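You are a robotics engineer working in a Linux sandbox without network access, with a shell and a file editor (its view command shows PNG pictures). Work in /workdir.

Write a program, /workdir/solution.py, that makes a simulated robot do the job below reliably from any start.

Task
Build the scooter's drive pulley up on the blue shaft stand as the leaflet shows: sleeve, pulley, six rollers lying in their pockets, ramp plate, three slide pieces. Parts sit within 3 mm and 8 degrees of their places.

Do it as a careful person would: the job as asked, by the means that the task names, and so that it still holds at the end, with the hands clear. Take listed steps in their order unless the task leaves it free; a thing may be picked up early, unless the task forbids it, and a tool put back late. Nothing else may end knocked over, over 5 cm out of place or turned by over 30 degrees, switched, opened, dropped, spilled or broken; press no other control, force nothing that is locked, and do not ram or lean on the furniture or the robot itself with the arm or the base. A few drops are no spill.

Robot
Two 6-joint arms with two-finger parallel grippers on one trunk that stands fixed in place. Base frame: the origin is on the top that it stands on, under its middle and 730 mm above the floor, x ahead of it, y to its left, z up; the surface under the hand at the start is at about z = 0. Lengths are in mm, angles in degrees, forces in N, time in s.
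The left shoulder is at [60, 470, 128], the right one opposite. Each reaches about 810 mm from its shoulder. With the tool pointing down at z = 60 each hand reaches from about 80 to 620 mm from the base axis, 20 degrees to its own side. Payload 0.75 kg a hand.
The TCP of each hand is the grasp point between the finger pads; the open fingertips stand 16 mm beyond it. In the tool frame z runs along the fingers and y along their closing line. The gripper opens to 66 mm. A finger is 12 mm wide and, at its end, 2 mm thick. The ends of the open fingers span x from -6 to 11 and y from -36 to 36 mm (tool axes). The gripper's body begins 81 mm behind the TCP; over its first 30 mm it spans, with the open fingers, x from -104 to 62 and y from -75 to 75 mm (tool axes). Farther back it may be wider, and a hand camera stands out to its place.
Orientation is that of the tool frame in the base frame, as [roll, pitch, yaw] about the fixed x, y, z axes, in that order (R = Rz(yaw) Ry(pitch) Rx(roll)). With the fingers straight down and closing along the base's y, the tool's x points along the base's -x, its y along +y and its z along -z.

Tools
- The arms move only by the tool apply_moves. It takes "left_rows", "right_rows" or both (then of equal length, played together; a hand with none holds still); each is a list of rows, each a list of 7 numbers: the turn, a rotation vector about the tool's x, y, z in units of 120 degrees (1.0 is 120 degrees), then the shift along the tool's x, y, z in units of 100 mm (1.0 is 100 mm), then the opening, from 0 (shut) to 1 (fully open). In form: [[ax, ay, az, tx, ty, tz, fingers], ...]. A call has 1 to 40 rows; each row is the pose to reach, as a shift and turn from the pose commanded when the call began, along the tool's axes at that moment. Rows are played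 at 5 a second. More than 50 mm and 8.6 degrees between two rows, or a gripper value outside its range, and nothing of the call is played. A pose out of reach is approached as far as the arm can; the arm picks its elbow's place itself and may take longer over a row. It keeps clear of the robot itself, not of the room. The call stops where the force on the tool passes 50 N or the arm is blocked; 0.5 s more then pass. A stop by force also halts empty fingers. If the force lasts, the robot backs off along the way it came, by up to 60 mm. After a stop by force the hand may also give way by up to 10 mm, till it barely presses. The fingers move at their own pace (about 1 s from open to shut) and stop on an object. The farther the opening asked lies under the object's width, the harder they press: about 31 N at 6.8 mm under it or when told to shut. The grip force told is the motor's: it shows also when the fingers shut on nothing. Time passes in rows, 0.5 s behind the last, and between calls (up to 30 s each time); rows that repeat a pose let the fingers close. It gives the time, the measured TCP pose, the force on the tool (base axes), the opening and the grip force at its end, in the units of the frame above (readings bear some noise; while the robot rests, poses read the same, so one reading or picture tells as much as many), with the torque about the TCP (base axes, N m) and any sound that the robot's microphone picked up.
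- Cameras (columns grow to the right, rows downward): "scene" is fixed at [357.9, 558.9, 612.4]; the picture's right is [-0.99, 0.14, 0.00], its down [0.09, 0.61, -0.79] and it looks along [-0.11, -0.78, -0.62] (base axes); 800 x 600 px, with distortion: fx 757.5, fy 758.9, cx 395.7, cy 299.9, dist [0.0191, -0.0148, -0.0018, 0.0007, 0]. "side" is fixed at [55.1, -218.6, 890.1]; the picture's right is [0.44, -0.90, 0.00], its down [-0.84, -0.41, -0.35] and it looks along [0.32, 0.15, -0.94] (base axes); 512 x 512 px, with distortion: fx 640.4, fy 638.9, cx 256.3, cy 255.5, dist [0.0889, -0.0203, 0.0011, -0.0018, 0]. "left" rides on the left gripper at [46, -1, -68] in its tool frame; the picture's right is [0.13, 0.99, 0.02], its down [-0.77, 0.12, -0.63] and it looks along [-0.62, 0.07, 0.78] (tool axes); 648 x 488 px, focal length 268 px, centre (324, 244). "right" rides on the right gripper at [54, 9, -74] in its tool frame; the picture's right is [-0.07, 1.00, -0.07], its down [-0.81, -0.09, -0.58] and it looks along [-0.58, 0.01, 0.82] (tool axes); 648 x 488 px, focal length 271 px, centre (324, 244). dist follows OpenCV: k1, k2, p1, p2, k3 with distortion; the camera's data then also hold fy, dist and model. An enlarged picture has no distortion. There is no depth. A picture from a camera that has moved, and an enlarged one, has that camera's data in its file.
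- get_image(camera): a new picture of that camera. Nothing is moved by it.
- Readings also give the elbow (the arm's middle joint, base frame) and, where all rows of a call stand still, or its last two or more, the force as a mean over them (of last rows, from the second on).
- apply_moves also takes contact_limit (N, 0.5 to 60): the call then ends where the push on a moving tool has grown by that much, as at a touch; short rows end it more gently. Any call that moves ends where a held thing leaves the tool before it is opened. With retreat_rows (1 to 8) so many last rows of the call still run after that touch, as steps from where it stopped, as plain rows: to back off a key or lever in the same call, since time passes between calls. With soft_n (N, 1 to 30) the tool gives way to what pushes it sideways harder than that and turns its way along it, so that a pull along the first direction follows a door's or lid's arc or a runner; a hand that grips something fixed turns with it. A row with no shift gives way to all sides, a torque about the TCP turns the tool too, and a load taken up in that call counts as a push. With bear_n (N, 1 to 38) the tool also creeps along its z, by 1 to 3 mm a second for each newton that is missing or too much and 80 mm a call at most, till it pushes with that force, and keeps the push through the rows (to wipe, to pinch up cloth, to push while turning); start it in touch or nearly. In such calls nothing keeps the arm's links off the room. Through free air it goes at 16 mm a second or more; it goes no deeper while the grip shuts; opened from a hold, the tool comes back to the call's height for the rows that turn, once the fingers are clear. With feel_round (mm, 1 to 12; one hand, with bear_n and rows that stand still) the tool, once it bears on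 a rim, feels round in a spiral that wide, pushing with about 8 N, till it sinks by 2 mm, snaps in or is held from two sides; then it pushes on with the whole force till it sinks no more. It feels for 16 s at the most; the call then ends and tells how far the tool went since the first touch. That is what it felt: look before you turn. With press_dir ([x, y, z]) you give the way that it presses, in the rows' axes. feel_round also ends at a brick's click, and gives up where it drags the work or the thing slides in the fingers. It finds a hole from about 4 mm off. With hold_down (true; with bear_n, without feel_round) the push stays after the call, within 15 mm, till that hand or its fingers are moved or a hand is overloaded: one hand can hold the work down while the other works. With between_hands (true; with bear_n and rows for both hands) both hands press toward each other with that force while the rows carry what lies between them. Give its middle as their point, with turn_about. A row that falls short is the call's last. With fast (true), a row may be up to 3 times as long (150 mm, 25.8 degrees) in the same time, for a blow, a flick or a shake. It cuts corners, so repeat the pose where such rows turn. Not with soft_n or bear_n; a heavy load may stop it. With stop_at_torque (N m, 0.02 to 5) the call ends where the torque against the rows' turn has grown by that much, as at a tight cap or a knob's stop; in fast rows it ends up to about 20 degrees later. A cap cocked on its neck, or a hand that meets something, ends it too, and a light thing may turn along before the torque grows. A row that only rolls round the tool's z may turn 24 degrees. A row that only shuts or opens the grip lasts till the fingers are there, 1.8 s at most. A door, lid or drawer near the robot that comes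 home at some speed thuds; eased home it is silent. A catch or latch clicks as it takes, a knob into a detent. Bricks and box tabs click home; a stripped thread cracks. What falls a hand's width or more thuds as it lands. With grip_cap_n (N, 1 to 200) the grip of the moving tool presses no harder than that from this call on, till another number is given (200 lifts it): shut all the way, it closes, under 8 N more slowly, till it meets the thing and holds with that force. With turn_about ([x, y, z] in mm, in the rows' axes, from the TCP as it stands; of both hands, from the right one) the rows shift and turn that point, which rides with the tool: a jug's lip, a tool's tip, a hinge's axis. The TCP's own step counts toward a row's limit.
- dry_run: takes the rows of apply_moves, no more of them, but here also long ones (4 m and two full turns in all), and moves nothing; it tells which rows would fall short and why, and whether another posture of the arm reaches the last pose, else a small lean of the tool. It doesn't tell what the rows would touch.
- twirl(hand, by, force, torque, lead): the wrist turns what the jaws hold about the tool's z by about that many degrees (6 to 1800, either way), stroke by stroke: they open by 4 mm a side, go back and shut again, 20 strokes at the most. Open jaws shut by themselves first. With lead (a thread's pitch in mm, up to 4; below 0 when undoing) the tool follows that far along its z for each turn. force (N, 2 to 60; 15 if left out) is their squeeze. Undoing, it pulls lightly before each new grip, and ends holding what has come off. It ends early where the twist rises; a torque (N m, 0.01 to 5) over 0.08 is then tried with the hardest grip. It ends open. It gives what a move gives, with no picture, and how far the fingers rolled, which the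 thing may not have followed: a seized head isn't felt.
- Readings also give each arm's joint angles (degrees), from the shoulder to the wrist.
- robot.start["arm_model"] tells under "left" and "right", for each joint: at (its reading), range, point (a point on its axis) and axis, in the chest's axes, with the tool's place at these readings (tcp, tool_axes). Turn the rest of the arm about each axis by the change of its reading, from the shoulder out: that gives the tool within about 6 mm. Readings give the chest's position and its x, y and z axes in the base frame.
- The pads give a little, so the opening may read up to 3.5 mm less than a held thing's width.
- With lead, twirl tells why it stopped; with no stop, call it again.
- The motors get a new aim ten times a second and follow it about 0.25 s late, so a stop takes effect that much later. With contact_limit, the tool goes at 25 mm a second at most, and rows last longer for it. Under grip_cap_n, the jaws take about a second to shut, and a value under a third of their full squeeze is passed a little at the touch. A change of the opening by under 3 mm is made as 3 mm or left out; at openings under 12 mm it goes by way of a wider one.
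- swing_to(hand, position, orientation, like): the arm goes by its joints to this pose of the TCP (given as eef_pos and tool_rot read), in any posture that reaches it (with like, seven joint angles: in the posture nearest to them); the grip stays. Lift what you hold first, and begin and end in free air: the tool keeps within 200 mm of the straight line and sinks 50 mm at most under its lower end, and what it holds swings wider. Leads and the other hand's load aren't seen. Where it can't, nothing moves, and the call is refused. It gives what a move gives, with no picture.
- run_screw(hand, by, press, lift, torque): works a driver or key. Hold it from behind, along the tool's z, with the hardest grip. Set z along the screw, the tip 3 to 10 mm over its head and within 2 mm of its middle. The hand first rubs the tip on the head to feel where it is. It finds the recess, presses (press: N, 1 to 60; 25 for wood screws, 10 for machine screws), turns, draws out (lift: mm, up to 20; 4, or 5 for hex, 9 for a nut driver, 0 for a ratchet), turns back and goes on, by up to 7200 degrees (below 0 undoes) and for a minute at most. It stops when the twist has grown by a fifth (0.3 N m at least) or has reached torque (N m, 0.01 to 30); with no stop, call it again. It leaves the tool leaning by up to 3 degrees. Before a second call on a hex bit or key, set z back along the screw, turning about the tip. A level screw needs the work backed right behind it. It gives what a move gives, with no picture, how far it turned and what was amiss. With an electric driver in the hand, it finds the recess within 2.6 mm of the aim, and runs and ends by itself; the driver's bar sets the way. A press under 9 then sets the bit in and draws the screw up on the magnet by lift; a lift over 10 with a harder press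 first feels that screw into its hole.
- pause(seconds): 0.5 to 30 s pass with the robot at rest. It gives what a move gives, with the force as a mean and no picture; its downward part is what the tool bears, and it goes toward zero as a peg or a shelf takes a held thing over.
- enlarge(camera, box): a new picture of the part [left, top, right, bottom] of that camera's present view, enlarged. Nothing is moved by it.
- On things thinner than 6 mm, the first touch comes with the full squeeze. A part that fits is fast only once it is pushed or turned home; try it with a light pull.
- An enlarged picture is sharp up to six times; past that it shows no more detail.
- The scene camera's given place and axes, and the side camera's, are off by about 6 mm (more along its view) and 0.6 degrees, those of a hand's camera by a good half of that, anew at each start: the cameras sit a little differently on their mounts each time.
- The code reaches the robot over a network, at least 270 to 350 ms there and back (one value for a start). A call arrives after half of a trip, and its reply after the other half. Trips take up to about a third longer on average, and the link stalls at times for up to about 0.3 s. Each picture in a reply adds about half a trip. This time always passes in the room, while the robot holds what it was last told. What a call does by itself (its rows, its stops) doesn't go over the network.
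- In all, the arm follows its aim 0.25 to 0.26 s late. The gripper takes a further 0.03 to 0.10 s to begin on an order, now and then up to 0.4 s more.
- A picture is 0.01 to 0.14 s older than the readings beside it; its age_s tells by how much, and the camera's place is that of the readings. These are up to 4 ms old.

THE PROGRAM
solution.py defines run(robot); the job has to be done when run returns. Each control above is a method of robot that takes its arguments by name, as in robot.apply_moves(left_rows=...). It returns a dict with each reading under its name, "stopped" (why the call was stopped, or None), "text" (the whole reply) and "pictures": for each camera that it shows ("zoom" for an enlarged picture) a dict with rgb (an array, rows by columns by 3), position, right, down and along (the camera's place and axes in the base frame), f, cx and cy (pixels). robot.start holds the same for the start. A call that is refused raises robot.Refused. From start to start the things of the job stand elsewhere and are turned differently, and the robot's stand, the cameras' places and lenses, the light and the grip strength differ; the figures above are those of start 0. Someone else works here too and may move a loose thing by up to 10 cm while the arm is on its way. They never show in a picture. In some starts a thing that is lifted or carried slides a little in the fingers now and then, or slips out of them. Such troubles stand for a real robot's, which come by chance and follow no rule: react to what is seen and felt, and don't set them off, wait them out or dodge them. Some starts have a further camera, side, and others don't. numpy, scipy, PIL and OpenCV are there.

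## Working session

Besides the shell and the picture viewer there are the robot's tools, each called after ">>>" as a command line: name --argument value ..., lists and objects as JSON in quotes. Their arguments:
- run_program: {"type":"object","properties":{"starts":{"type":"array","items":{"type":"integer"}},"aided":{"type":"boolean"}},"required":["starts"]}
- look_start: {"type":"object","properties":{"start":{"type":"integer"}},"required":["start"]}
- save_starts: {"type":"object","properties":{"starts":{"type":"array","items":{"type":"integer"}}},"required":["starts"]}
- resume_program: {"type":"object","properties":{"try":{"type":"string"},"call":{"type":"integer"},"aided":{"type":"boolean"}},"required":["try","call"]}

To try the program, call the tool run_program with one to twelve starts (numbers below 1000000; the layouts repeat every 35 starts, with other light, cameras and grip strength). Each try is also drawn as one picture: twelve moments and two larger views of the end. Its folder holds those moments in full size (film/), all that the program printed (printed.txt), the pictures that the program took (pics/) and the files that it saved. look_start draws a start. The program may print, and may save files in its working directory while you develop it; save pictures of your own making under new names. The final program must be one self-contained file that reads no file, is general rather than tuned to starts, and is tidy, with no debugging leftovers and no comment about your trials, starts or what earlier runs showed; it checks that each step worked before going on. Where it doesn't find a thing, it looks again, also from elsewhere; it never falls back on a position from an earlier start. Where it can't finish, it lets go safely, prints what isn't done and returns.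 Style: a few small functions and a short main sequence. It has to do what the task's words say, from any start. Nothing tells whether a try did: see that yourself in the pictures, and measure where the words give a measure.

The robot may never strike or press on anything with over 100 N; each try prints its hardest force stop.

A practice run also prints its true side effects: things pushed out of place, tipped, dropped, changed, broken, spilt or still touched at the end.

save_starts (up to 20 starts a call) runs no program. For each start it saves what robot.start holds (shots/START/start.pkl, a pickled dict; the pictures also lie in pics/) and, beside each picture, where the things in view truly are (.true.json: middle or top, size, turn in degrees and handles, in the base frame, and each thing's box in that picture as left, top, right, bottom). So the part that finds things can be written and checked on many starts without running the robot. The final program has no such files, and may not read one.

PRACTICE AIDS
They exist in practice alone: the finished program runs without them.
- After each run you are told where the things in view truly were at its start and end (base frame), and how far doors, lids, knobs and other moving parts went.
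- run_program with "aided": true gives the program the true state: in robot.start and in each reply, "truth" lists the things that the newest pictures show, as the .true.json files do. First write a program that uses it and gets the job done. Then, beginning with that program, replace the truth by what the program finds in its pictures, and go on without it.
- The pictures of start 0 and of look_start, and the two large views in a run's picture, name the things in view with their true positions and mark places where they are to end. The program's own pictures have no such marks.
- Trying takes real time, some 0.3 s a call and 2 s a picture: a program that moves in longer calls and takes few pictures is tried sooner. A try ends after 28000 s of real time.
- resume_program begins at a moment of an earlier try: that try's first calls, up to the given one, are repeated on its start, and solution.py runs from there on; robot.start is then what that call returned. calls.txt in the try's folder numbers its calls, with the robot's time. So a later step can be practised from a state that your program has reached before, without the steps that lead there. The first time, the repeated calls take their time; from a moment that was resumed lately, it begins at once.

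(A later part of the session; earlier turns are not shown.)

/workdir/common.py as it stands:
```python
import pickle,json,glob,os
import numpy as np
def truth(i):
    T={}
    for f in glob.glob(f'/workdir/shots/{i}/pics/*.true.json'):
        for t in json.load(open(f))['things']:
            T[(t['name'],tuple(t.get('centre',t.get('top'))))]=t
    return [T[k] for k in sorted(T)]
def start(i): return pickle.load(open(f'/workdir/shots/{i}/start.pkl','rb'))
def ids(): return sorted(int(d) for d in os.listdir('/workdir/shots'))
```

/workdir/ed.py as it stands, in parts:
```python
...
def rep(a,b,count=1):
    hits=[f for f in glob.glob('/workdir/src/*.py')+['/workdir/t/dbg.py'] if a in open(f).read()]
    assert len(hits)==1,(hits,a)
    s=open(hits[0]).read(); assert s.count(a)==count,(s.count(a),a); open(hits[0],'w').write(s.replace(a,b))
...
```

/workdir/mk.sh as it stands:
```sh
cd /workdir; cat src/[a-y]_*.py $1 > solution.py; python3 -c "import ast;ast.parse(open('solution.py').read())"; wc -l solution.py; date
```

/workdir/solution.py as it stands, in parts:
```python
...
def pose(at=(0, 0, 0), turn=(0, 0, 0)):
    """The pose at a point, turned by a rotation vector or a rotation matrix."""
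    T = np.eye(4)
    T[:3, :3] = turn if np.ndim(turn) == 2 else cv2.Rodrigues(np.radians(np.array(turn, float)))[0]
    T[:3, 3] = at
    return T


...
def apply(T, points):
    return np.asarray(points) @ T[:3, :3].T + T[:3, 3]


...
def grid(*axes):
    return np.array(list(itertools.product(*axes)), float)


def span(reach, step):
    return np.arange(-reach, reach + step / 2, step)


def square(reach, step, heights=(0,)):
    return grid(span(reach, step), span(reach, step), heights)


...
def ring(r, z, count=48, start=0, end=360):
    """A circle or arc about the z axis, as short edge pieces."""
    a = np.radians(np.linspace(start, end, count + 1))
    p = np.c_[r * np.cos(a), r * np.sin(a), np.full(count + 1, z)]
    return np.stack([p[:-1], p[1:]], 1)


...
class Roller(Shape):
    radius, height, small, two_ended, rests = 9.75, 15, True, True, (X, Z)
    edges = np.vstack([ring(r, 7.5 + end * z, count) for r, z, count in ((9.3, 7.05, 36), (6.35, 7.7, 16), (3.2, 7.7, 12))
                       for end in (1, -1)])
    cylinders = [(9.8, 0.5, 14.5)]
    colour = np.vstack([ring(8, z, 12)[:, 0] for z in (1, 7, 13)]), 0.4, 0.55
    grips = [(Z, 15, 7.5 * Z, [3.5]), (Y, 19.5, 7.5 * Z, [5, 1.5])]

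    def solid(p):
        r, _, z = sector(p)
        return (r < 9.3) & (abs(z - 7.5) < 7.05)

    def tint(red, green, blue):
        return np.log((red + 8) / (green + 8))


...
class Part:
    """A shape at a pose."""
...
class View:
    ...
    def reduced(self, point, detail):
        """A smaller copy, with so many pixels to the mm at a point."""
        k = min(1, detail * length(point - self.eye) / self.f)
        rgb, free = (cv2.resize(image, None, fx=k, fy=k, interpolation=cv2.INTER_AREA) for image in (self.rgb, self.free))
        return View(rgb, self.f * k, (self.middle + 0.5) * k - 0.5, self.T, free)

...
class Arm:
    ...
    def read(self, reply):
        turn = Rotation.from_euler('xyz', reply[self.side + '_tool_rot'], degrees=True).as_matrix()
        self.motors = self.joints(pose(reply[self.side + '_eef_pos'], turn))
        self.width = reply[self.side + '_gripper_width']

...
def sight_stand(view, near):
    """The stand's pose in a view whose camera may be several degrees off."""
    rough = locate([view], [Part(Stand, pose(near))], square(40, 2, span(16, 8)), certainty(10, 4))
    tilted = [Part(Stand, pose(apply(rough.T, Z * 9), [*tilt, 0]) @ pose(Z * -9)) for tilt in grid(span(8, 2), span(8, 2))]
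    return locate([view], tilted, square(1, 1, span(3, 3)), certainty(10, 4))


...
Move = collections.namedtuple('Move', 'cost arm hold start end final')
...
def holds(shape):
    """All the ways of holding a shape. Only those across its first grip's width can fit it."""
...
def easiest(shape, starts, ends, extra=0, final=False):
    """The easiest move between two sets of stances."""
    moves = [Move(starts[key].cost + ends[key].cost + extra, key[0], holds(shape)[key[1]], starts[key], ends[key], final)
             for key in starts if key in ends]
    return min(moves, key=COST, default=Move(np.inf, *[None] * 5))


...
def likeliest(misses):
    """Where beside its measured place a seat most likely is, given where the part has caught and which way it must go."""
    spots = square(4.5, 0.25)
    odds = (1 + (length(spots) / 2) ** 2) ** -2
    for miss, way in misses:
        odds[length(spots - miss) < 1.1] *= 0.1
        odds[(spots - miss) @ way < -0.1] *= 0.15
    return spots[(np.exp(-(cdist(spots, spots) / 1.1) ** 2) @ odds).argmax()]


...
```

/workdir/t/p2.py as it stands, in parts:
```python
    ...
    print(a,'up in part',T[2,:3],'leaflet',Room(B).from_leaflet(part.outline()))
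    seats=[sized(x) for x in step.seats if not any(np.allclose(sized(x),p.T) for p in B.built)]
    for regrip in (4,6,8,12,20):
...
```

```bash
cd /workdir && sed -i 's/seats=\[sized(x) for x in step.seats/seats=[sized(x)@pose(step.release) for x in step.seats/' t/p2.py && cat dev.py t/dbg.py && (timeout 500 python3 t/p2.py 020:33:112 & timeout 560 python3 t/p1.py 0 1 2 3 8 9; wait)
```

```text
# offline helpers
import sys,pickle,glob,time; sys.path.insert(0,'/workdir')
for _f in sorted(glob.glob('/workdir/src/[a-y]_*.py')): exec(compile(open(_f).read(),_f,'exec'))
from mont import mont
import common
np.set_printoptions(suppress=True,linewidth=200,precision=2)
def camT(c): return pose(c['position'],Rotation.from_matrix(np.array([c['right'],c['down'],c['along']]).T).as_matrix())
def draw(view,parts,others=(),crop=True,size=600,gamma=.7,pad=15):
    U=[view.trace(apply(p.T,p.edges_seen_from(view.eye,others)))[0] for p in parts]
    im=(255*(view.rgb[...,::-1]/255)**gamma).astype(np.uint8); im[view.free<.5]=im[view.free<.5]*[1,.8,.8]+[0,0,0]
    lo=np.zeros(2,int)
    if crop and U:
        u=np.vstack(U); lo=np.clip(u.min(0)-pad,0,[600,440]).astype(int); hi=np.maximum(u.max(0)+pad,lo+20).astype(int); im=im[lo[1]:hi[1],lo[0]:hi[0]]
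    z=size/max(im.shape[:2]); im=cv2.resize(im,None,fx=z,fy=z,interpolation=cv2.INTER_CUBIC)
    for u in U:
        if not len(u): continue
        ok=sample(view.free,u[None])[0]>.99
        for p in (u[ok]-lo+.5)*z-.5: cv2.circle(im,tuple((p*16).astype(int).tolist()),20,(0,255,0),-1,cv2.LINE_AA,4)
    return im
def load(d):
    L=pickle.load(open(d+'/log.pkl','rb')); return L
def mkarms(i=0):
    class R: start=common.start(i)
    return {s:Arm(R,s) for s in('left','right')}
ARMS=mkarms()
def view_of(l,cal=None,mounts=None):
    k=int(l['side']=='right'); A=ARMS[l['side']]; T=l['T']
    if cal is not None: tool=A.forward(l['motors']+cal['x'][12*k:12*k+6]); T=tool@cal['mounts'][k]
    else: tool=l['tool'] if 'tool' in l else T@inverse(mounts[k])
    v=View(cv2.imdecode(l['rgb'],1),l['f'],l['middle'],T); v.motors=l['motors']; v.tool=tool
    for s in(1,-1): v.hide(apply(tool,finger(l['width'])*[1,s,1]))
    return v
Laden=Pulley


# ---- development tracing
import pickle,time,traceback
np.set_printoptions(suppress=True,linewidth=200,precision=1)
LIMIT=3300; LOG=[]; CALLS=[]; _out=open('trace.txt','w'); _S=dict(t=0,calls=0,stack=[],bench=None)
def _say(*a): print('%4d c%d p%d'%(_S['t'],_S['calls'],len(LOG)-1),' '*len(_S['stack']),*a,file=_out,flush=True)
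def _d(p): return f"{p.shape.__name__} {p.centre} yaw {heading(p.T[:3,0] if p.shape.period else p.T[:3,2]):.1f} tilt {angle(p.T[:3,2],Z):.1f}"
class _Robot:
    def __init__(s,r): s.r=r; s.start=r.start; s.Refused=r.Refused
    def __getattr__(s,n):
        def f(**k):
            if _S['t']>LIMIT: raise RuntimeError('time limit')
            r=getattr(s.r,n)(**k); _S['calls']+=1; _S['t']=r.get('time',_S['t']); _S['truth']=r.get('truth'); _S['reply']=r; CALLS.append((n,_S['stack'][:],{a:b for a,b in r.items() if a not in('pictures','text','truth')},[(A.aim,A.sag) for A in _S['bench'].arms]))
            if r.get('stopped'): _say('STOPPED',r['stopped'])
            if 'out of reach' in r.get('text',''): _say('STOPPED short',r['text'].split('out of reach')[1][:200].replace('\n',' '),[r.get(h+'_eef_pos') for h in('left','right') if h+'_rows' in k])
            return r
        return f
_view=Arm.view
def _v(arm,p):
    v=_view(arm,p); v.n=len(LOG); B=_S['bench']
    LOG.append(dict(tag='/'.join(_S['stack']),side=arm.side,rgb=cv2.imencode('.png',v.rgb)[1],f=v.f,middle=v.middle,T=v.T,tool=arm.T,motors=arm.motors,width=arm.width,scale=Shape.scale,truth=_S.get('truth'),fits=[],
        held=arm.held and (arm.held.shape.__name__,arm.held.T),stand=B.stand and B.stand.T,leaflet=B.leaflet and B.leaflet.T,built=[(p.shape.__name__,p.T) for p in B.built],loose=[(p.shape.__name__,p.T) for p in B.loose])); return v
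Arm.view=_v
_init=Bench.__init__
def _i(s,r): _S['bench']=s; _init(s,r)
Bench.__init__=_i
def _wrap(name,after=None,owner=None):
    f=getattr(owner,name) if owner else globals()[name]
    def g(*a,**k):
        _S['stack'].append(name); t=time.process_time()
        try: r=f(*a,**k)
        except Trouble as e:
            if not hasattr(e,'said'): e.said=1; _say('TROUBLE',name,e)
            raise
        finally: _S['stack'].pop()
        m=after(r,*a,**k) if after else ''
        if m is not None: _say(name,m,'(%.0fs)'%(time.process_time()-t) if time.process_time()-t>3 else '')
        return r
    setattr(owner,name,g) if owner else globals().__setitem__(name,g)
def _loc(r,views,guesses,*a,**k):
    for v,f in zip(views,r.fits):
        if hasattr(v,'n') or 'sight_held' in _S['stack']: LOG[getattr(v,'n',-1)]['fits'].append((f.shape.__name__,f.T,f.score))
    if not {'survey','calibrate','find_parts'}&set(_S['stack']): return f"{_d(r)} score {r.score:.2f} moved {r.centre-guesses[0].centre}"
_wrap('locate',_loc)
_wrap('solve_calibration',lambda r,*a:f'{r[0][24:]} {r[1]:.2f} {r[0][:6]} {r[0][12:18]}')
_wrap('survey',lambda r,b,*a,**k:'; '.join(f'{p.shape.__name__[:3]} {p.centre.round()} {getattr(p,"rank",0):.2f}' for p in b.loose)+f' spot {b.spots[0]}')
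_wrap('plan',lambda m,*a:f'{m.arm.side} final={m.final} cost {m.cost:.1f}={m.start.cost:.1f}+{m.end.cost:.1f} w {m.hold.width:.0f} open {m.start.opening:.0f} lean {angle((m.start.T@m.hold.T)[:3,2],-Z):.0f},{angle((m.end.T@m.hold.T)[:3,2],-Z):.0f}')
_wrap('grip',lambda r,a,o:f'{o:.1f} -> {a.width}',Arm)
_wrap('slide_to',lambda r,a,T,**k:f'{gap(T,a.T)}' if not {'back_off','sink'}&set(_S['stack']) else None,Arm)
_wrap('arrive',lambda r,a,T,*b,**k:f'{gap(T,a.T)}',Arm)
_sl=Arm.slide_to
def _slide(a,T,**k):
    _sl(a,T,**k)
    if _S['stack'][-1:]==['sink']: _S['push'].append('%s%.0fN'%(gap(_S['goal'],a.T)[:3],_S['reply'][a.side+'_force'][2]))
Arm.slide_to=_slide
_ph=sink
def sink(arm,T,*a,**k): _S['goal']=T; _S['push']=[]; return _ph(arm,T,*a,**k)
_wrap('sink',lambda r,*a,**k:'%.1f '%r+' '.join(_S['push'][-4:]))
_sh=sight_held
def sight_held(arm,*a):
    b=Part(arm.held.shape,arm.held.T); r=_sh(arm,*a); _say('in hand',arm.held.centre-b.centre,gap(b.T,arm.held.T)[3:]); return r
_wrap('empty_seats',lambda r,b,s:f'{s.name} {len(r)} '+' '.join(f'STRAY {_d(p)} {getattr(p,"rank",0):.2f}' for p in b.loose if b.on_stand(p)))
for _n in 'calibrate inspect take set_down fit_in sight_held sight_assembly back_off free_hands bring views_of_assembly find_parts find_stray'.split(): _wrap(_n,lambda *a,**k:None)
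_run=run
def run(robot):
    try: _run(_Robot(robot))
    except Exception: print(traceback.format_exc()[-200:]); _say(traceback.format_exc())
    finally: pickle.dump(LOG,open('log.pkl','wb')); pickle.dump(CALLS,open('calls.pkl','wb'))
020:33:112 up in part [ 1.    0.03 -0.03] leaflet 116.80376947713516
129 left final=True cost 1.3=0.3+1.0 w 14 open 26 lean 2,0 [ 0. -1.  0.] 2s
0 9s Sle R0.0+0.0 | Pul L0.7+0.2 | Rol L0.6+1.0 | Rol R0.0+1.0 | Rol R0.0+1.0 | Rol R0.0+1.0 | Rol R0.9+1.0 | Rol R0.0+1.0 | Pla R0.5+0.0 | Sli R0.0+0.5 | Sli R0.0+0.5 | Sli R0.0+0.5
1 13s Sle R0.2+0.2 | Pul L0.0+0.0 | Rol L0.0+1.0 | Rol L0.0+1.0 | Rol R0.0+1.0 | Rol R0.0+1.0 | Rol R0.0+1.0 | Rol R0.0+0.0 L0.0+1.0 | Pla R0.5+0.5 | Sli L0.0+1.0 | Sli L0.0+1.0 | Sli L0.0+1.0
2 14s Sle L0.0+0.0 | Pul L0.0+0.0 | Rol R0.0+1.0 | Rol L0.4+1.0 | Rol R0.0+1.0 | Rol R0.0+0.0 L0.0+1.0 | Rol L0.4+1.0 | Rol L1.4+1.0 | Pla R1.0+0.5 | Sli L0.0+1.0 | Sli R0.5+1.0 | Sli L0.5+1.0
3 9s Sle L0.0+0.0 | Pul L0.0+0.0 | Rol R0.0+1.0 | Rol R0.0+1.0 | Rol R0.0+1.0 | Rol R0.0+1.0 | Rol R0.0+1.0 | Rol R1.4+1.0 | Pla R0.8+0.3 | Sli L0.5+1.0 | Sli R0.5+1.0 | Sli R0.5+1.0
8 12s Sle L0.0+0.0 | Pul L0.0+0.0 | Rol R0.0+1.0 | Rol R0.0+1.0 | Rol L0.4+1.0 | Rol L0.0+1.0 | Rol R0.0+0.0 L0.0+1.0 | Rol L0.4+1.0 | Pla R1.0+0.5 | Sli L0.5+1.3 | Sli L0.5+1.0 | Sli L0.5+1.0
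9 9s Sle L0.0+0.0 | Pul L0.0+0.0 | Rol L0.0+1.0 | Rol R0.0+1.0 | Rol R0.0+1.0 | Rol R0.0+1.0 | Rol R0.0+1.0 | Rol R0.4+1.0 | Pla R0.5+0.0 | Sli L0.7+0.5 | Sli R0.5+0.5 | Sli L0.5+1.0
```

```bash
cd /workdir && awk 'length>120{print FILENAME":"FNR": "length}' src/*.py; diff -r src_020 src | head -150
```

```text
src/b_shapes.py:126: 122
src/c_vision.py:22: 122
src/g_calib.py:8: 123
src/h_plan.py:67: 121
src/i_handle.py:205: 122
diff -r src_020/b_shapes.py src/b_shapes.py
101,102c101,102
<     edges = np.vstack([Stand.edges, Sleeve.edges + 10 * Z])
<     cylinders = [(7, 46, 61), (12, 11, 45)]
---
>     edges = np.vstack([Stand.edges, Sleeve.edges + 12 * Z])
>     cylinders = [(7, 48, 61), (12, 13, 47)]
105c105
<         return Stand.solid(p) | Sleeve.solid(p - 10 * Z)
---
>         return Stand.solid(p) | Sleeve.solid(p - 12 * Z)
211c211
<                      for rise in (0, 3, 6, 10, 15, 20, 26, 33, 42, 55, 75)
---
>                      for rise in (*range(0, 58, 3), 75)
diff -r src_020/e_arm.py src/e_arm.py
79a80
>             held_width = self.width
85c86
<                 self.held = None
---
>                 self.release(held_width)
129a131,134
> 
>     def release(self, width):
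>         self.held = None
>         self.grip(width + 9)
diff -r src_020/h_plan.py src/h_plan.py
43c43
< def stances(bench, room, shape, poses, fitting=False):
---
> def stances(bench, room, shape, poses, fitting=False, least_slack=2):
52,53c52,54
<         slacks = {arm: min(arm.slack(before), arm.slack(nudged(T, 20 * Z))) for arm in bench.arms if arm.slack(T) > 2}
<         if max(slacks.values(), default=0) < 2 or room.around(apply(before, HAND_BODY)) < 6:
---
>         slacks = {arm: min(arm.slack(before), arm.slack(nudged(T, 20 * Z)))
>                   for arm in bench.arms if arm.slack(T) > least_slack}
>         if max(slacks.values(), default=0) < least_slack or room.around(apply(before, HAND_BODY)) < 6:
59c60
<             if slack >= 2 and stance.cost < best.get((arm, index), [np.inf])[0]:
---
>             if slack >= least_slack and stance.cost < best.get((arm, index), [np.inf])[0]:
79c80
<     stops = [stances(bench, room, shape, [rest.T]) for rest in shape.lying(spot, rests, 30)]
---
>     stops = [stances(bench, room, shape, [rest.T], least_slack=4) for rest in shape.lying(spot, rests, 30)]
diff -r src_020/i_handle.py src/i_handle.py
16c16
<     ups = unit(np.vstack([ring(1, z, count)[:, 0] for z, count in ((0, 12), (0.6, 10), (-0.6, 10), (2, 6), (-2, 6))]))
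---
>     ups = np.vstack([ring(np.sin(a), np.cos(a), round(16 * np.sin(a)))[:, 0] for a in np.arange(1, 8) * np.pi / 8])
77c77
<     for learn, good_enough in ((0.5, 1.8), (0, 2), (0, 2.5), (0, 4)):
---
>     for learn, good_enough in ((0.5, 1.8), (0, 2.4), (0, 3), (0, 4)):
96,97c96
<     arm.held = None
<     arm.grip(arm.width + 9)
---
>     arm.release(arm.width)
diff -r src_020/j_job.py src/j_job.py
9,11c9,11
<     Step('sleeve', Sleeve, [pose(10 * Z)], 54),
<     Step('pulley', Pulley, [pose(10 * Z)], 54),
<     Step('rollers', Roller, [pose(turn=Z * yaw) @ pose([29, 7.5, 32.75], X * 90) for yaw in range(30, 360, 60)],
---
>     Step('sleeve', Sleeve, [pose(12 * Z)], 53),
>     Step('pulley', Pulley, [pose(12 * Z)], 53),
>     Step('rollers', Roller, [pose(turn=Z * yaw) @ pose([29, 7.5, 34.75], X * 90) for yaw in range(30, 360, 60)],
13,14c13,14
<     Step('ramp plate', Plate, [pose(46 * Z)], 18, turn=2.5),
<     Step('slide pieces', Slide, [pose(turn=Z * yaw) @ pose([41.2, 0, 36]) for yaw in (0, 120, 240)], 18),
---
>     Step('ramp plate', Plate, [pose(48 * Z)], 17, turn=2.5),
>     Step('slide pieces', Slide, [pose(turn=Z * yaw) @ pose([41.2, 0, 38]) for yaw in (0, 120, 240)], 18),
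```

```bash
cd /workdir && cat ed.py && python3 - <<'E'
from ed import *
rep('''    edges = np.vstack([ring(r, 7.5 + end * z, count) for r, z, count in ((9.3, 7.05, 36), (6.35, 7.7, 16), (3.2, 7.7, 12))
                       for end in (1, -1)])''','''    edges = np.vstack([ring(r, 7.5 + end * z, count)
                       for r, z, count in ((9.3, 7.05, 36), (6.35, 7.7, 16), (3.2, 7.7, 12)) for end in (1, -1)])''')
rep('''        rgb, free = (cv2.resize(image, None, fx=k, fy=k, interpolation=cv2.INTER_AREA) for image in (self.rgb, self.free))''',
'''        rgb, free = (cv2.resize(image, None, fx=k, fy=k, interpolation=cv2.INTER_AREA)
                     for image in (self.rgb, self.free))''')
rep('''    tilted = [Part(Stand, pose(apply(rough.T, Z * 9), [*tilt, 0]) @ pose(Z * -9)) for tilt in grid(span(8, 2), span(8, 2))]''',
'''    tilted = [Part(Stand, pose(apply(rough.T, Z * 9), tilt) @ pose(Z * -9)) for tilt in square(8, 2)]''')
rep('''    moves = [Move(starts[key].cost + ends[key].cost + extra, key[0], holds(shape)[key[1]], starts[key], ends[key], final)
             for key in starts if key in ends]''','''    moves = [Move(start.cost + ends[arm, index].cost + extra, arm, holds(shape)[index], start, ends[arm, index], final)
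             for (arm, index), start in starts.items() if (arm, index) in ends]''')
rep('''    """Where beside its measured place a seat most likely is, given where the part has caught and which way it must go."""''',
'''    """Where beside its measured place a seat most likely is, given where the part caught and which way it must go."""''')
E
awk 'length>120{print FILENAME":"FNR": "length}' src/*.py
sh mk.sh
python3 - <<'E'
import ast,re,collections
src=open('/workdir/solution.py').read(); t=ast.parse(src)
names=collections.Counter(re.findall(r'[A-Za-z_]\w*',src))
for n in ast.walk(t):
    if isinstance(n,(ast.FunctionDef,ast.ClassDef)) and names[n.name]<2: print('unused def',n.name)
    if isinstance(n,ast.FunctionDef):
        loads={x.id for x in ast.walk(n) if isinstance(x,ast.Name) and isinstance(x.ctx,ast.Load)}
        stores={x.id for x in ast.walk(n) if isinstance(x,ast.Name) and isinstance(x.ctx,ast.Store)}|{a.arg for a in n.args.args}
        u=stores-loads-{'_','self','cls'}
        if u: print(n.name,'unused',u)
        if n.end_lineno-n.lineno>22: print(n.name,'long',n.end_lineno-n.lineno)
for n in t.body:
    if isinstance(n,ast.Assign):
        for x in ast.walk(n.targets[0]):
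            if isinstance(x,ast.Name) and names[x.id]<2: print('unused',x.id)
    if isinstance(n,(ast.Import,ast.ImportFrom)):
        for a in n.names:
            if names[a.asname or a.name]<2: print('unused import',a.name)
E
```

```text
import glob
def rep(a,b,count=1):
    hits=[f for f in glob.glob('/workdir/src/*.py')+['/workdir/t/dbg.py'] if a in open(f).read()]
    assert len(hits)==1,(hits,a)
    s=open(hits[0]).read(); assert s.count(a)==count,(s.count(a),a); open(hits[0],'w').write(s.replace(a,b))
def fn(name,new):
    """replace a whole top-level function/class or a method (name starts with spaces)"""
    import re
    ind=name[:len(name)-len(name.lstrip())]; pat=re.compile(r'^'+ind+r'(?:def|class) '+name.strip()+r'[(:].*?(?=^\s{0,%d}\S|\Z)'%len(ind) if 0 else r'^'+ind+r'(?:def|class) '+name.strip()+r'[(:][^\n]*\n(?:\n*'+ind+r' +[^\n]*\n)*',re.M)
    hits=[f for f in glob.glob('/workdir/src/*.py') if pat.search(open(f).read())]
    assert len(hits)==1,(hits,name)
    s=open(hits[0]).read(); assert len(pat.findall(s))==1; new=new.strip('\n')
    s=pat.sub(lambda m:new+'\n' if new else '',s)
    if not new: s=s.replace('\n\n\n\n\n','\n\n\n').replace('\n\n\n    def','\n\n    def')
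    open(hits[0],'w').write(s.rstrip('\n')+'\n')
1503 solution.py
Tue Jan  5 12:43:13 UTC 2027
laden unused {'edges'}
tint unused {'green'}
tint unused {'blue'}
```

```bash
cd /workdir && sh mk.sh t/dbg.py && timeout 300 python3 t/p1.py 4 10 && cp -r src src_021
```

```text
1572 solution.py
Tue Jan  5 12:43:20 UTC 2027
4 8s Sle L0.0+0.0 | Pul L0.0+0.0 | Rol R0.0+1.0 | Rol R0.0+1.0 | Rol R0.0+1.0 | Rol R0.0+1.0 | Rol L0.0+1.0 | Rol R3.7+1.0 | Pla R0.5+0.0 | Sli L0.0+1.0 | Sli R0.0+1.0 | Sli L0.5+1.0
10 8s Sle L0.0+0.0 | Pul L0.0+0.0 | Rol L0.0+1.0 | Rol R0.0+1.0 | Rol L0.0+1.0 | Rol R0.0+1.0 | Rol R0.0+1.0 | Rol L3.7+1.0 | Pla R0.8+0.3 | Sli R0.5+1.0 | Sli R1.0+1.0 | Sli L0.5+1.0
```

>>> run_program --starts '[105,106,107,108,109,113,114,115,116,117,118,121]' --aided true

```text
start 105: the program ran to its end; ended at 1748 s after 516 calls; force stops 0; side effects: none; picture: runs/021_start105/film.png
truly, at the start (base frame, mm): blue shaft stand middle [301.0, -51.0, 39.0], turned -99.0 degrees; steel sleeve middle [423.0, -76.0, 26.0], turned 135.0 degrees; drive pulley middle [273.0, 101.0, 29.0], turned 112.0 degrees; gold ramp plate middle [377.0, -226.0, 14.0], turned 96.0 degrees; red roller middle [251.0, -168.0, 17.0], turned 172.0 degrees; red roller middle [252.0, -196.0, 17.0], turned 166.0 degrees; red roller middle [437.0, 38.0, 17.0], turned 47.0 degrees; red roller middle [216.0, -151.0, 17.0], turned 159.0 degrees; red roller middle [189.0, -193.0, 17.0], turned 157.0 degrees; red roller middle [379.0, -141.0, 17.0], turned -61.0 degrees; black slide piece middle [416.0, -132.0, 19.0], turned 161.0 degrees; black slide piece middle [245.0, -240.0, 19.0], turned 98.0 degrees; black slide piece middle [153.0, -263.0, 19.0], turned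 65.0 degrees; pulley parts board middle [304.0, -66.0, 10.0], turned -98.0 degrees; pulley leaflet middle [578.0, -59.0, 133.0], turned -94.0 degrees
truly, at the end (base frame, mm): blue shaft stand middle [301.0, -53.0, 39.0], turned -99.0 degrees; steel sleeve middle [301.0, -53.0, 37.0], turned -66.0 degrees; drive pulley middle [301.0, -53.0, 41.0], turned 0.0 degrees; gold ramp plate middle [301.0, -53.0, 61.0], turned 121.0 degrees; red roller middle [302.0, -82.0, 41.0], turned -90.0 degrees; red roller middle [326.0, -67.0, 41.0], turned -28.0 degrees; red roller middle [301.0, -25.0, 41.0], turned -89.0 degrees; red roller middle [277.0, -67.0, 41.0], turned -150.0 degrees; red roller middle [326.0, -38.0, 41.0], turned -150.0 degrees; red roller middle [276.0, -39.0, 41.0], turned 150.0 degrees; black slide piece middle [281.0, -88.0, 56.0], turned -119.0 degrees; black slide piece middle [280.0, -19.0, 56.0], turned 120.0 degrees; black slide piece middle [341.0, -53.0, 56.0], turned 0.0 degrees; pulley leaflet middle [578.0, -59.0, 133.0], turned -94.0 degrees; pulley parts board middle [304.0, -66.0, 10.0], turned -98.0 degrees
ramp plate: it is no longer where it was
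The pulley is built.

start 106: the program ran to its end; ended at 1652 s after 477 calls; force stops 0; side effects: none; picture: runs/021_start106/film.png
truly, at the start (base frame, mm): blue shaft stand middle [196.0, 80.0, 38.0], turned -136.0 degrees; steel sleeve middle [380.0, -13.0, 24.0], turned 69.0 degrees; drive pulley middle [211.0, 265.0, 28.0], turned -80.0 degrees; gold ramp plate middle [372.0, -118.0, 13.0], turned 46.0 degrees; red roller middle [221.0, -69.0, 16.0], turned -170.0 degrees; red roller middle [227.0, -117.0, 16.0], turned -173.0 degrees; red roller middle [233.0, -165.0, 16.0], turned -173.0 degrees; red roller middle [161.0, -61.0, 16.0], turned -167.0 degrees; red roller middle [169.0, -123.0, 16.0], turned 2.0 degrees; red roller middle [178.0, -155.0, 16.0], turned -162.0 degrees; black slide piece middle [356.0, 182.0, 18.0], turned 107.0 degrees; black slide piece middle [316.0, 153.0, 18.0], turned -110.0 degrees; black slide piece middle [295.0, 266.0, 18.0], turned 125.0 degrees; pulley parts board middle [247.0, 42.0, 9.0], turned -83.0 degrees; pulley leaflet middle [528.0, 75.0, 131.0], turned -83.0 degrees
truly, at the end (base frame, mm): blue shaft stand middle [196.0, 79.0, 38.0], turned -136.0 degrees; steel sleeve middle [197.0, 80.0, 36.0], turned 100.0 degrees; drive pulley middle [196.0, 79.0, 39.0], turned -2.0 degrees; gold ramp plate middle [196.0, 79.0, 59.0], turned -2.0 degrees; red roller middle [172.0, 66.0, 40.0], turned 27.0 degrees; red roller middle [221.0, 65.0, 40.0], turned -33.0 degrees; red roller middle [196.0, 50.0, 40.0], turned -92.0 degrees; red roller middle [221.0, 92.0, 40.0], turned 29.0 degrees; red roller middle [197.0, 107.0, 40.0], turned 89.0 degrees; red roller middle [172.0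, 94.0, 40.0], turned 149.0 degrees; black slide piece middle [175.0, 45.0, 54.0], turned -121.0 degrees; black slide piece middle [177.0, 114.0, 54.0], turned 119.0 degrees; black slide piece middle [236.0, 78.0, 54.0], turned -1.0 degrees; pulley leaflet middle [528.0, 75.0, 131.0], turned -83.0 degrees; red checked napkin middle [170.0, -655.0, 23.0], its own corners [[27.0, -681.0, 16.0], [161.0, -737.0, 0.0], [303.0, -702.0, -1.0], [223.0, -531.0, -1.0]], 27% lying open
The pulley is built.

start 107: the program ran to its end; ended at 2037 s after 546 calls; force stops 0; side effects: none; picture: runs/021_start107/film.png
truly, at the start (base frame, mm): blue shaft stand middle [323.0, 51.0, 37.0], turned -100.0 degrees; steel sleeve middle [412.0, 270.0, 23.0], turned -102.0 degrees; drive pulley middle [315.0, 283.0, 27.0], turned 45.0 degrees; gold ramp plate middle [444.0, -68.0, 13.0], turned 112.0 degrees; red roller middle [322.0, -54.0, 16.0], turned -7.0 degrees; red roller middle [377.0, 126.0, 16.0], turned -67.0 degrees; red roller middle [316.0, -132.0, 16.0], turned 3.0 degrees; red roller middle [313.0, -85.0, 16.0], turned 3.0 degrees; red roller middle [256.0, -88.0, 16.0], turned -168.0 degrees; red roller middle [259.0, -130.0, 16.0], turned -174.0 degrees; black slide piece middle [253.0, -41.0, 17.0], turned 93.0 degrees; black slide piece middle [370.0, -77.0, 17.0], turned -117.0 degrees; black slide piece middle [466.0, 200.0, 17.0], turned -150.0 degrees; pulley parts board middle [341.0, 69.0, 8.0], turned -86.0 degrees; pulley leaflet middle [628.0, 90.0, 131.0], turned -86.0 degrees
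truly, at the end (base frame, mm): blue shaft stand middle [324.0, 50.0, 37.0], turned -100.0 degrees; steel sleeve middle [323.0, 49.0, 35.0], turned 32.0 degrees; drive pulley middle [323.0, 50.0, 39.0], turned -115.0 degrees; gold ramp plate middle [324.0, 50.0, 58.0], turned -115.0 degrees; red roller middle [298.0, 61.0, 39.0], turned 156.0 degrees; red roller middle [346.0, 64.0, 38.0], turned 37.0 degrees; red roller middle [321.0, 76.0, 38.0], turned 93.0 degrees; red roller middle [348.0, 38.0, 39.0], turned -25.0 degrees; red roller middle [326.0, 21.0, 39.0], turned 95.0 degrees; red roller middle [301.0, 34.0, 39.0], turned -145.0 degrees; black slide piece middle [301.0, 81.0, 53.0], turned 125.0 degrees; black slide piece middle [307.0, 14.0, 53.0], turned -115.0 degrees; black slide piece middle [362.0, 53.0, 53.0], turned 5.0 degrees; red checked napkin middle [225.0, -622.0, 23.0], its own corners [[82.0, -640.0, 16.0], [212.0, -704.0, 0.0], [356.0, -677.0, -1.0], [286.0, -501.0, -1.0]], 27% lying open; pulley leaflet middle [628.0, 90.0, 131.0], turned -86.0 degrees; pulley parts board middle [342.0, 69.0, 8.0], turned -86.0 degrees
sleeve: it is no longer where it was
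sleeve: it is no longer where it was
The pulley is built.

start 108: the program ran to its end; ended at 1559 s after 439 calls; force stops 0; side effects: none; picture: runs/021_start108/film.png
truly, at the start (base frame, mm): blue shaft stand middle [252.0, -15.0, 32.0], turned -90.0 degrees; steel sleeve middle [354.0, 90.0, 19.0], turned -62.0 degrees; drive pulley middle [197.0, 160.0, 22.0], turned 135.0 degrees; gold ramp plate middle [386.0, -36.0, 8.0], turned -84.0 degrees; red roller middle [231.0, -96.0, 11.0], turned 5.0 degrees; red roller middle [251.0, -125.0, 11.0], turned 18.0 degrees; red roller middle [238.0, -184.0, 11.0], turned -2.0 degrees; red roller middle [176.0, -109.0, 11.0], turned 8.0 degrees; red roller middle [178.0, -148.0, 11.0], turned 5.0 degrees; red roller middle [182.0, -195.0, 11.0], turned 5.0 degrees; black slide piece middle [403.0, -174.0, 12.0], turned -39.0 degrees; black slide piece middle [422.0, -189.0, 5.0], turned 93.0 degrees; black slide piece middle [325.0, 210.0, 12.0], turned 109.0 degrees; pulley leaflet middle [542.0, 45.0, 127.0], turned -85.0 degrees; pulley parts board middle [260.0, 10.0, 3.0], turned -85.0 degrees
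truly, at the end (base frame, mm): blue shaft stand middle [252.0, -15.0, 32.0], turned -90.0 degrees; steel sleeve middle [252.0, -15.0, 30.0], turned -120.0 degrees; drive pulley middle [252.0, -15.0, 34.0], turned -117.0 degrees; gold ramp plate middle [253.0, -15.0, 53.0], turned 124.0 degrees; red roller middle [278.0, -27.0, 34.0], turned -27.0 degrees; red roller middle [254.0, -43.0, 34.0], turned -87.0 degrees; red roller middle [275.0, 0.0, 34.0], turned 33.0 degrees; red roller middle [228.0, -2.0, 33.0], turned 153.0 degrees; red roller middle [229.0, -29.0, 34.0], turned -147.0 degrees; red roller middle [250.0, 13.0, 34.0], turned 93.0 degrees; black slide piece middle [235.0, -49.0, 48.0], turned -117.0 degrees; black slide piece middle [231.0, 17.0, 48.0], turned 123.0 degrees; black slide piece middle [291.0, -13.0, 48.0], turned 4.0 degrees; pulley leaflet middle [542.0, 45.0, 127.0], turned -85.0 degrees
sleeve: it is no longer where it was
The pulley is built.

start 109: the program ran to its end; ended at 1491 s after 439 calls; force stops 0; side effects: none; picture: runs/021_start109/film.png
truly, at the start (base frame, mm): blue shaft stand middle [265.0, 10.0, 34.0], turned -93.0 degrees; steel sleeve middle [409.0, 145.0, 20.0], turned -17.0 degrees; drive pulley middle [228.0, 178.0, 24.0], turned -38.0 degrees; gold ramp plate middle [412.0, -110.0, 9.0], turned -69.0 degrees; red roller middle [250.0, -69.0, 13.0], turned -19.0 degrees; red roller middle [252.0, -133.0, 13.0], turned 2.0 degrees; red roller middle [252.0, -171.0, 13.0], turned -162.0 degrees; red roller middle [199.0, -65.0, 13.0], turned -12.0 degrees; red roller middle [194.0, -135.0, 13.0], turned 2.0 degrees; red roller middle [333.0, 208.0, 13.0], turned -24.0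 degrees; black slide piece middle [169.0, -191.0, 14.0], turned 84.0 degrees; black slide piece middle [400.0, 2.0, 14.0], turned 138.0 degrees; black slide piece middle [329.0, 246.0, 14.0], turned -155.0 degrees; pulley parts board middle [286.0, 22.0, 5.0], turned -88.0 degrees; pulley leaflet middle [568.0, 30.0, 128.0], turned -88.0 degrees
truly, at the end (base frame, mm): blue shaft stand middle [264.0, 9.0, 34.0], turned -93.0 degrees; steel sleeve middle [264.0, 9.0, 32.0], turned -33.0 degrees; drive pulley middle [264.0, 9.0, 36.0], turned 0.0 degrees; gold ramp plate middle [265.0, 9.0, 55.0], turned -121.0 degrees; red roller middle [289.0, -6.0, 36.0], turned 150.0 degrees; red roller middle [263.0, -18.0, 36.0], turned 83.0 degrees; red roller middle [239.0, -5.0, 36.0], turned -149.0 degrees; red roller middle [264.0, 36.0, 36.0], turned 88.0 degrees; red roller middle [289.0, 23.0, 36.0], turned 30.0 degrees; red roller middle [240.0, 22.0, 36.0], turned 149.0 degrees; black slide piece middle [245.0, 44.0, 51.0], turned 119.0 degrees; black slide piece middle [244.0, -24.0, 51.0], turned -121.0 degrees; black slide piece middle [304.0, 9.0, 51.0], turned -1.0 degrees; red checked napkin middle [148.0, -665.0, 20.0], its own corners [[4.0, -679.0, 13.0], [132.0, -746.0, -4.0], [277.0, -724.0, -4.0], [212.0, -547.0, -4.0]], 27% lying open
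The pulley is built.

start 113: the program ran to its end; ended at 1579 s after 452 calls; force stops 0; side effects: none; picture: runs/021_start113/film.png
truly, at the start (base frame, mm): blue shaft stand middle [340.0, 47.0, 30.0], turned -91.0 degrees; steel sleeve middle [376.0, 277.0, 17.0], turned -166.0 degrees; drive pulley middle [273.0, 219.0, 21.0], turned 77.0 degrees; gold ramp plate middle [417.0, -125.0, 7.0], turned 68.0 degrees; red roller middle [312.0, -36.0, 10.0], turned -164.0 degrees; red roller middle [314.0, -66.0, 10.0], turned 17.0 degrees; red roller middle [321.0, -129.0, 10.0], turned 1.0 degrees; red roller middle [261.0, -25.0, 10.0], turned 1.0 degrees; red roller middle [260.0, -76.0, 10.0], turned -2.0 degrees; red roller middle [268.0, -151.0, 10.0], turned 168.0 degrees; black slide piece middle [492.0, 174.0, 4.0], turned 11.0 degrees; black slide piece middle [352.0, 240.0, 11.0], turned -108.0 degrees; black slide piece middle [347.0, 141.0, 11.0], turned -5.0 degrees; pulley parts board middle [339.0, 70.0, 2.0], turned -85.0 degrees; pulley leaflet middle [624.0, 80.0, 126.0], turned -85.0 degrees
truly, at the end (base frame, mm): blue shaft stand middle [340.0, 47.0, 30.0], turned -91.0 degrees; steel sleeve middle [340.0, 47.0, 29.0], turned -151.0 degrees; drive pulley middle [340.0, 47.0, 32.0], turned 1.0 degrees; gold ramp plate middle [340.0, 47.0, 51.0], turned 1.0 degrees; red roller middle [365.0, 34.0, 32.0], turned -29.0 degrees; red roller middle [317.0, 60.0, 32.0], turned 148.0 degrees; red roller middle [341.0, 20.0, 32.0], turned -89.0 degrees; red roller middle [339.0, 74.0, 32.0], turned 89.0 degrees; red roller middle [363.0, 60.0, 32.0], turned 32.0 degrees; red roller middle [317.0, 33.0, 32.0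], turned -149.0 degrees; black slide piece middle [379.0, 48.0, 47.0], turned 1.0 degrees; black slide piece middle [320.0, 80.0, 47.0], turned 121.0 degrees; black slide piece middle [321.0, 13.0, 47.0], turned -120.0 degrees; red checked napkin middle [246.0, -628.0, 17.0], its own corners [[103.0, -651.0, 10.0], [235.0, -710.0, -6.0], [379.0, -678.0, -7.0], [302.0, -505.0, -7.0]], 27% lying open; pulley parts board middle [339.0, 70.0, 2.0], turned -85.0 degrees; pulley leaflet middle [624.0, 80.0, 126.0], turned -85.0 degrees
The pulley is built.

start 114: the program ran to its end; ended at 1621 s after 452 calls; force stops 0; side effects: none; picture: runs/021_start114/film.png
truly, at the start (base frame, mm): blue shaft stand middle [226.0, 17.0, 32.0], turned 104.0 degrees; steel sleeve middle [373.0, 110.0, 18.0], turned -159.0 degrees; drive pulley middle [249.0, 194.0, 22.0], turned -116.0 degrees; gold ramp plate middle [360.0, -142.0, 6.0], turned 173.0 degrees; red roller middle [264.0, -62.0, 10.0], turned -10.0 degrees; red roller middle [260.0, -130.0, 10.0], turned 180.0 degrees; red roller middle [260.0, -180.0, 10.0], turned 180.0 degrees; red roller middle [201.0, -80.0, 10.0], turned 180.0 degrees; red roller middle [201.0, -130.0, 10.0], turned 180.0 degrees; red roller middle [200.0, -179.0, 10.0], turned -176.0 degrees; black slide piece middle [393.0, 0.0, 11.0], turned 82.0 degrees; black slide piece middle [462.0, 207.0, 3.0], turned -19.0 degrees; black slide piece middle [430.0, 3.0, 11.0], turned 147.0 degrees; pulley parts board middle [302.0, 29.0, 2.0], turned -91.0 degrees; pulley leaflet middle [585.0, 26.0, 124.0], turned -91.0 degrees
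truly, at the end (base frame, mm): blue shaft stand middle [227.0, 17.0, 32.0], turned 104.0 degrees; steel sleeve middle [227.0, 17.0, 30.0], turned -9.0 degrees; drive pulley middle [227.0, 17.0, 34.0], turned -127.0 degrees; gold ramp plate middle [227.0, 17.0, 54.0], turned -127.0 degrees; red roller middle [250.0, 0.0, 34.0], turned -37.0 degrees; red roller middle [230.0, 46.0, 34.0], turned 83.0 degrees; red roller middle [254.0, 28.0, 34.0], turned -110.0 degrees; red roller middle [204.0, 34.0, 34.0], turned 144.0 degrees; red roller middle [200.0, 5.0, 34.0], turned -108.0 degrees; red roller middle [224.0, -13.0, 34.0], turned -52.0 degrees; black slide piece middle [202.0, -16.0, 49.0], turned -126.0 degrees; black slide piece middle [268.0, 12.0, 49.0], turned -6.0 degrees; black slide piece middle [211.0, 54.0, 49.0], turned 113.0 degrees
slide pieces: it is no longer where it was
The pulley is built.

start 115: the program ran to its end; ended at 1719 s after 486 calls; force stops 0; side effects: none; picture: runs/021_start115/film.png
truly, at the start (base frame, mm): blue shaft stand middle [311.0, 15.0, 27.0], turned 12.0 degrees; steel sleeve middle [422.0, 224.0, 14.0], turned -23.0 degrees; drive pulley middle [291.0, 195.0, 18.0], turned 143.0 degrees; gold ramp plate middle [408.0, -96.0, 4.0], turned -75.0 degrees; red roller middle [294.0, -61.0, 7.0], turned 178.0 degrees; red roller middle [292.0, -108.0, 7.0], turned -11.0 degrees; red roller middle [290.0, -162.0, 7.0], turned -176.0 degrees; red roller middle [238.0, -47.0, 7.0], turned -178.0 degrees; red roller middle [254.0, -100.0, 7.0], turned 176.0 degrees; red roller middle [406.0, 184.0, 7.0], turned -43.0 degrees; black slide piece middle [404.0, 83.0, 8.0], turned 177.0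 degrees; black slide piece middle [440.0, -177.0, 8.0], turned 99.0 degrees; black slide piece middle [218.0, -161.0, 8.0], turned 101.0 degrees; pulley parts board middle [335.0, 39.0, 0.0], turned -92.0 degrees; pulley leaflet middle [620.0, 55.0, 123.0], turned -91.0 degrees
truly, at the end (base frame, mm): blue shaft stand middle [311.0, 16.0, 27.0], turned 12.0 degrees; steel sleeve middle [311.0, 16.0, 26.0], turned 84.0 degrees; drive pulley middle [311.0, 16.0, 29.0], turned 121.0 degrees; gold ramp plate middle [311.0, 16.0, 48.0], turned -120.0 degrees; red roller middle [311.0, 44.0, 29.0], turned -89.0 degrees; red roller middle [311.0, -11.0, 29.0], turned 91.0 degrees; red roller middle [288.0, 30.0, 29.0], turned 153.0 degrees; red roller middle [334.0, 30.0, 29.0], turned 29.0 degrees; red roller middle [287.0, 2.0, 29.0], turned -151.0 degrees; red roller middle [335.0, 4.0, 29.0], turned 150.0 degrees; black slide piece middle [292.0, 49.0, 44.0], turned 121.0 degrees; black slide piece middle [292.0, -17.0, 44.0], turned -120.0 degrees; black slide piece middle [350.0, 17.0, 44.0], turned 1.0 degrees; red checked napkin middle [159.0, -640.0, 14.0], its own corners [[14.0, -647.0, 7.0], [139.0, -720.0, -9.0], [285.0, -705.0, -10.0], [229.0, -525.0, -10.0]], 27% lying open
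rollers: it is no longer where it was
The pulley is built.

start 116: the program ran to its end; ended at 1515 s after 425 calls; force stops 0; side effects: none; picture: runs/021_start116/film.png
truly, at the start (base frame, mm): blue shaft stand middle [283.0, 61.0, 37.0], turned 0.0 degrees; steel sleeve middle [320.0, -34.0, 23.0], turned -135.0 degrees; drive pulley middle [216.0, 195.0, 27.0], turned -177.0 degrees; gold ramp plate middle [419.0, -52.0, 12.0], turned 44.0 degrees; red roller middle [207.0, -132.0, 15.0], turned 1.0 degrees; red roller middle [266.0, -126.0, 15.0], turned -169.0 degrees; red roller middle [273.0, -184.0, 15.0], turned 8.0 degrees; red roller middle [202.0, -96.0, 15.0], turned -176.0 degrees; red roller middle [329.0, 195.0, 15.0], turned 26.0 degrees; red roller middle [212.0, -182.0, 15.0], turned -169.0 degrees; black slide piece middle [377.0, 146.0, 17.0], turned 98.0 degrees; black slide piece middle [265.0, -54.0, 17.0], turned -86.0 degrees; black slide piece middle [375.0, 208.0, 17.0], turned 23.0 degrees; pulley parts board middle [289.0, 37.0, 7.0], turned -84.0 degrees; pulley leaflet middle [570.0, 53.0, 130.0], turned -83.0 degrees
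truly, at the end (base frame, mm): blue shaft stand middle [283.0, 61.0, 37.0], turned 0.0 degrees; steel sleeve middle [282.0, 61.0, 35.0], turned -3.0 degrees; drive pulley middle [282.0, 62.0, 39.0], turned -3.0 degrees; gold ramp plate middle [282.0, 61.0, 60.0], turned 117.0 degrees; red roller middle [258.0, 78.0, 39.0], turned 150.0 degrees; red roller middle [255.0, 48.0, 39.0], turned 28.0 degrees; red roller middle [280.0, 33.0, 39.0], turned -93.0 degrees; red roller middle [284.0, 91.0, 39.0], turned 89.0 degrees; red roller middle [308.0, 75.0, 39.0], turned 28.0 degrees; red roller middle [306.0, 45.0, 39.0], turned -33.0 degrees; black slide piece middle [323.0, 59.0, 55.0], turned -3.0 degrees; black slide piece middle [260.0, 27.0, 55.0], turned -123.0 degrees; black slide piece middle [264.0, 98.0, 55.0], turned 116.0 degrees; red checked napkin middle [204.0, -658.0, 22.0], its own corners [[62.0, -683.0, 15.0], [195.0, -740.0, -2.0], [338.0, -707.0, -2.0], [259.0, -535.0, -2.0]], 27% lying open; pulley leaflet middle [570.0, 53.0, 130.0], turned -83.0 degrees
The pulley is built.

start 117: the program ran to its end; ended at 1762 s after 487 calls; force stops 0; side effects: none; picture: runs/021_start117/film.png
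truly, at the start (base frame, mm): blue shaft stand middle [252.0, 49.0, 30.0], turned 158.0 degrees; steel sleeve middle [443.0, 205.0, 16.0], turned 124.0 degrees; drive pulley middle [273.0, 208.0, 20.0], turned -125.0 degrees; gold ramp plate middle [399.0, -193.0, 5.0], turned 60.0 degrees; red roller middle [278.0, -40.0, 8.0], turned -169.0 degrees; red roller middle [389.0, 238.0, 8.0], turned 167.0 degrees; red roller middle [277.0, -169.0, 8.0], turned -176.0 degrees; red roller middle [222.0, -58.0, 8.0], turned 2.0 degrees; red roller middle [283.0, -128.0, 8.0], turned 177.0 degrees; red roller middle [219.0, -156.0, 8.0], turned -2.0 degrees; black slide piece middle [441.0, -76.0, 10.0], turned -119.0 degrees; black slide piece middle [230.0, -97.0, 10.0], turned -91.0 degrees; black slide piece middle [360.0, -46.0, 10.0], turned 9.0 degrees; pulley parts board middle [322.0, 46.0, 1.0], turned -92.0 degrees; pulley leaflet middle [594.0, -11.0, 124.0], turned -91.0 degrees
truly, at the end (base frame, mm): blue shaft stand middle [252.0, 49.0, 30.0], turned 158.0 degrees; steel sleeve middle [252.0, 49.0, 28.0], turned -122.0 degrees; drive pulley middle [252.0, 49.0, 32.0], turned 1.0 degrees; gold ramp plate middle [252.0, 49.0, 52.0], turned -118.0 degrees; red roller middle [250.0, 78.0, 32.0], turned -89.0 degrees; red roller middle [276.0, 65.0, 32.0], turned -140.0 degrees; red roller middle [253.0, 22.0, 32.0], turned -91.0 degrees; red roller middle [276.0, 37.0, 32.0], turned -28.0 degrees; red roller middle [227.0, 35.0, 32.0], turned -148.0 degrees; red roller middle [227.0, 63.0, 32.0], turned -29.0 degrees; black slide piece middle [292.0, 50.0, 47.0], turned 2.0 degrees; black slide piece middle [232.0, 14.0, 47.0], turned -118.0 degrees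; black slide piece middle [231.0, 83.0, 47.0], turned 122.0 degrees
sleeve: it is no longer where it was
rollers: it is no longer where it was
The pulley is built.

start 118: the program ran to its end; ended at 1683 s after 493 calls; force stops 0; side effects: none; picture: runs/021_start118/film.png
truly, at the start (base frame, mm): blue shaft stand middle [321.0, 36.0, 32.0], turned -93.0 degrees; steel sleeve middle [418.0, 16.0, 18.0], turned 43.0 degrees; drive pulley middle [218.0, 246.0, 22.0], turned -110.0 degrees; gold ramp plate middle [358.0, -102.0, 8.0], turned -98.0 degrees; red roller middle [291.0, -125.0, 11.0], turned 15.0 degrees; red roller middle [421.0, 229.0, 11.0], turned -64.0 degrees; red roller middle [288.0, -158.0, 11.0], turned -2.0 degrees; red roller middle [229.0, -78.0, 11.0], turned -11.0 degrees; red roller middle [470.0, 59.0, 11.0], turned 72.0 degrees; red roller middle [229.0, -178.0, 11.0], turned -7.0 degrees; black slide piece middle [233.0, -109.0, 12.0], turned -92.0 degrees; black slide piece middle [291.0, -63.0, 12.0], turned -91.0 degrees; black slide piece middle [459.0, 92.0, 12.0], turned 92.0 degrees; pulley parts board middle [332.0, 41.0, 3.0], turned -92.0 degrees; pulley leaflet middle [610.0, -9.0, 126.0], turned -93.0 degrees
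truly, at the end (base frame, mm): blue shaft stand middle [321.0, 36.0, 32.0], turned -93.0 degrees; steel sleeve middle [322.0, 36.0, 30.0], turned 87.0 degrees; drive pulley middle [322.0, 36.0, 34.0], turned -118.0 degrees; gold ramp plate middle [321.0, 36.0, 53.0], turned 2.0 degrees; red roller middle [298.0, 49.0, 34.0], turned 152.0 degrees; red roller middle [346.0, 51.0, 34.0], turned 34.0 degrees; red roller middle [322.0, 7.0, 34.0], turned 92.0 degrees; red roller middle [346.0, 25.0, 34.0], turned -29.0 degrees; red roller middle [321.0, 65.0, 34.0], turned 93.0 degrees; red roller middle [298.0, 22.0, 34.0], turned -148.0 degrees; black slide piece middle [303.0, 1.0, 48.0], turned -118.0 degrees; black slide piece middle [300.0, 70.0, 48.0], turned 123.0 degrees; black slide piece middle [361.0, 38.0, 48.0], turned 1.0 degrees; red checked napkin middle [155.0, -637.0, 18.0], its own corners [[10.0, -642.0, 11.0], [134.0, -717.0, -5.0], [280.0, -703.0, -6.0], [225.0, -522.0, -6.0]], 27% lying open
The pulley is built.

start 121: the program ran to its end; ended at 1490 s after 442 calls; force stops 0; side effects: none; picture: runs/021_start121/film.png
truly, at the start (base frame, mm): blue shaft stand middle [324.0, 12.0, 33.0], turned -76.0 degrees; steel sleeve middle [412.0, 126.0, 19.0], turned -105.0 degrees; drive pulley middle [289.0, 191.0, 23.0], turned -136.0 degrees; gold ramp plate middle [361.0, -185.0, 8.0], turned -105.0 degrees; red roller middle [288.0, -70.0, 12.0], turned -3.0 degrees; red roller middle [452.0, -131.0, 12.0], turned 6.0 degrees; red roller middle [282.0, -165.0, 12.0], turned -3.0 degrees; red roller middle [231.0, -84.0, 12.0], turned -16.0 degrees; red roller middle [228.0, -114.0, 12.0], turned -30.0 degrees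; red roller middle [225.0, -161.0, 12.0], turned -3.0 degrees; black slide piece middle [433.0, 178.0, 13.0], turned -57.0 degrees; black slide piece middle [296.0, -98.0, 13.0], turned 100.0 degrees; black slide piece middle [494.0, -6.0, 6.0], turned -178.0 degrees; pulley parts board middle [332.0, 32.0, 4.0], turned -93.0 degrees; pulley leaflet middle [614.0, 15.0, 127.0], turned -93.0 degrees
truly, at the end (base frame, mm): blue shaft stand middle [324.0, 13.0, 33.0], turned -76.0 degrees; steel sleeve middle [324.0, 13.0, 31.0], turned -65.0 degrees; drive pulley middle [324.0, 14.0, 34.0], turned -120.0 degrees; gold ramp plate middle [324.0, 13.0, 54.0], turned 0.0 degrees; red roller middle [325.0, 42.0, 34.0], turned 90.0 degrees; red roller middle [299.0, 27.0, 34.0], turned -30.0 degrees; red roller middle [324.0, -14.0, 35.0], turned -91.0 degrees; red roller middle [349.0, 27.0, 35.0], turned 30.0 degrees; red roller middle [347.0, 0.0, 35.0], turned -31.0 degrees; red roller middle [300.0, 0.0, 35.0], turned -151.0 degrees; black slide piece middle [363.0, 13.0, 49.0], turned 0.0 degrees; black slide piece middle [304.0, 47.0, 49.0], turned 120.0 degrees; black slide piece middle [304.0, -21.0, 49.0], turned -120.0 degrees
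The pulley is built.
```

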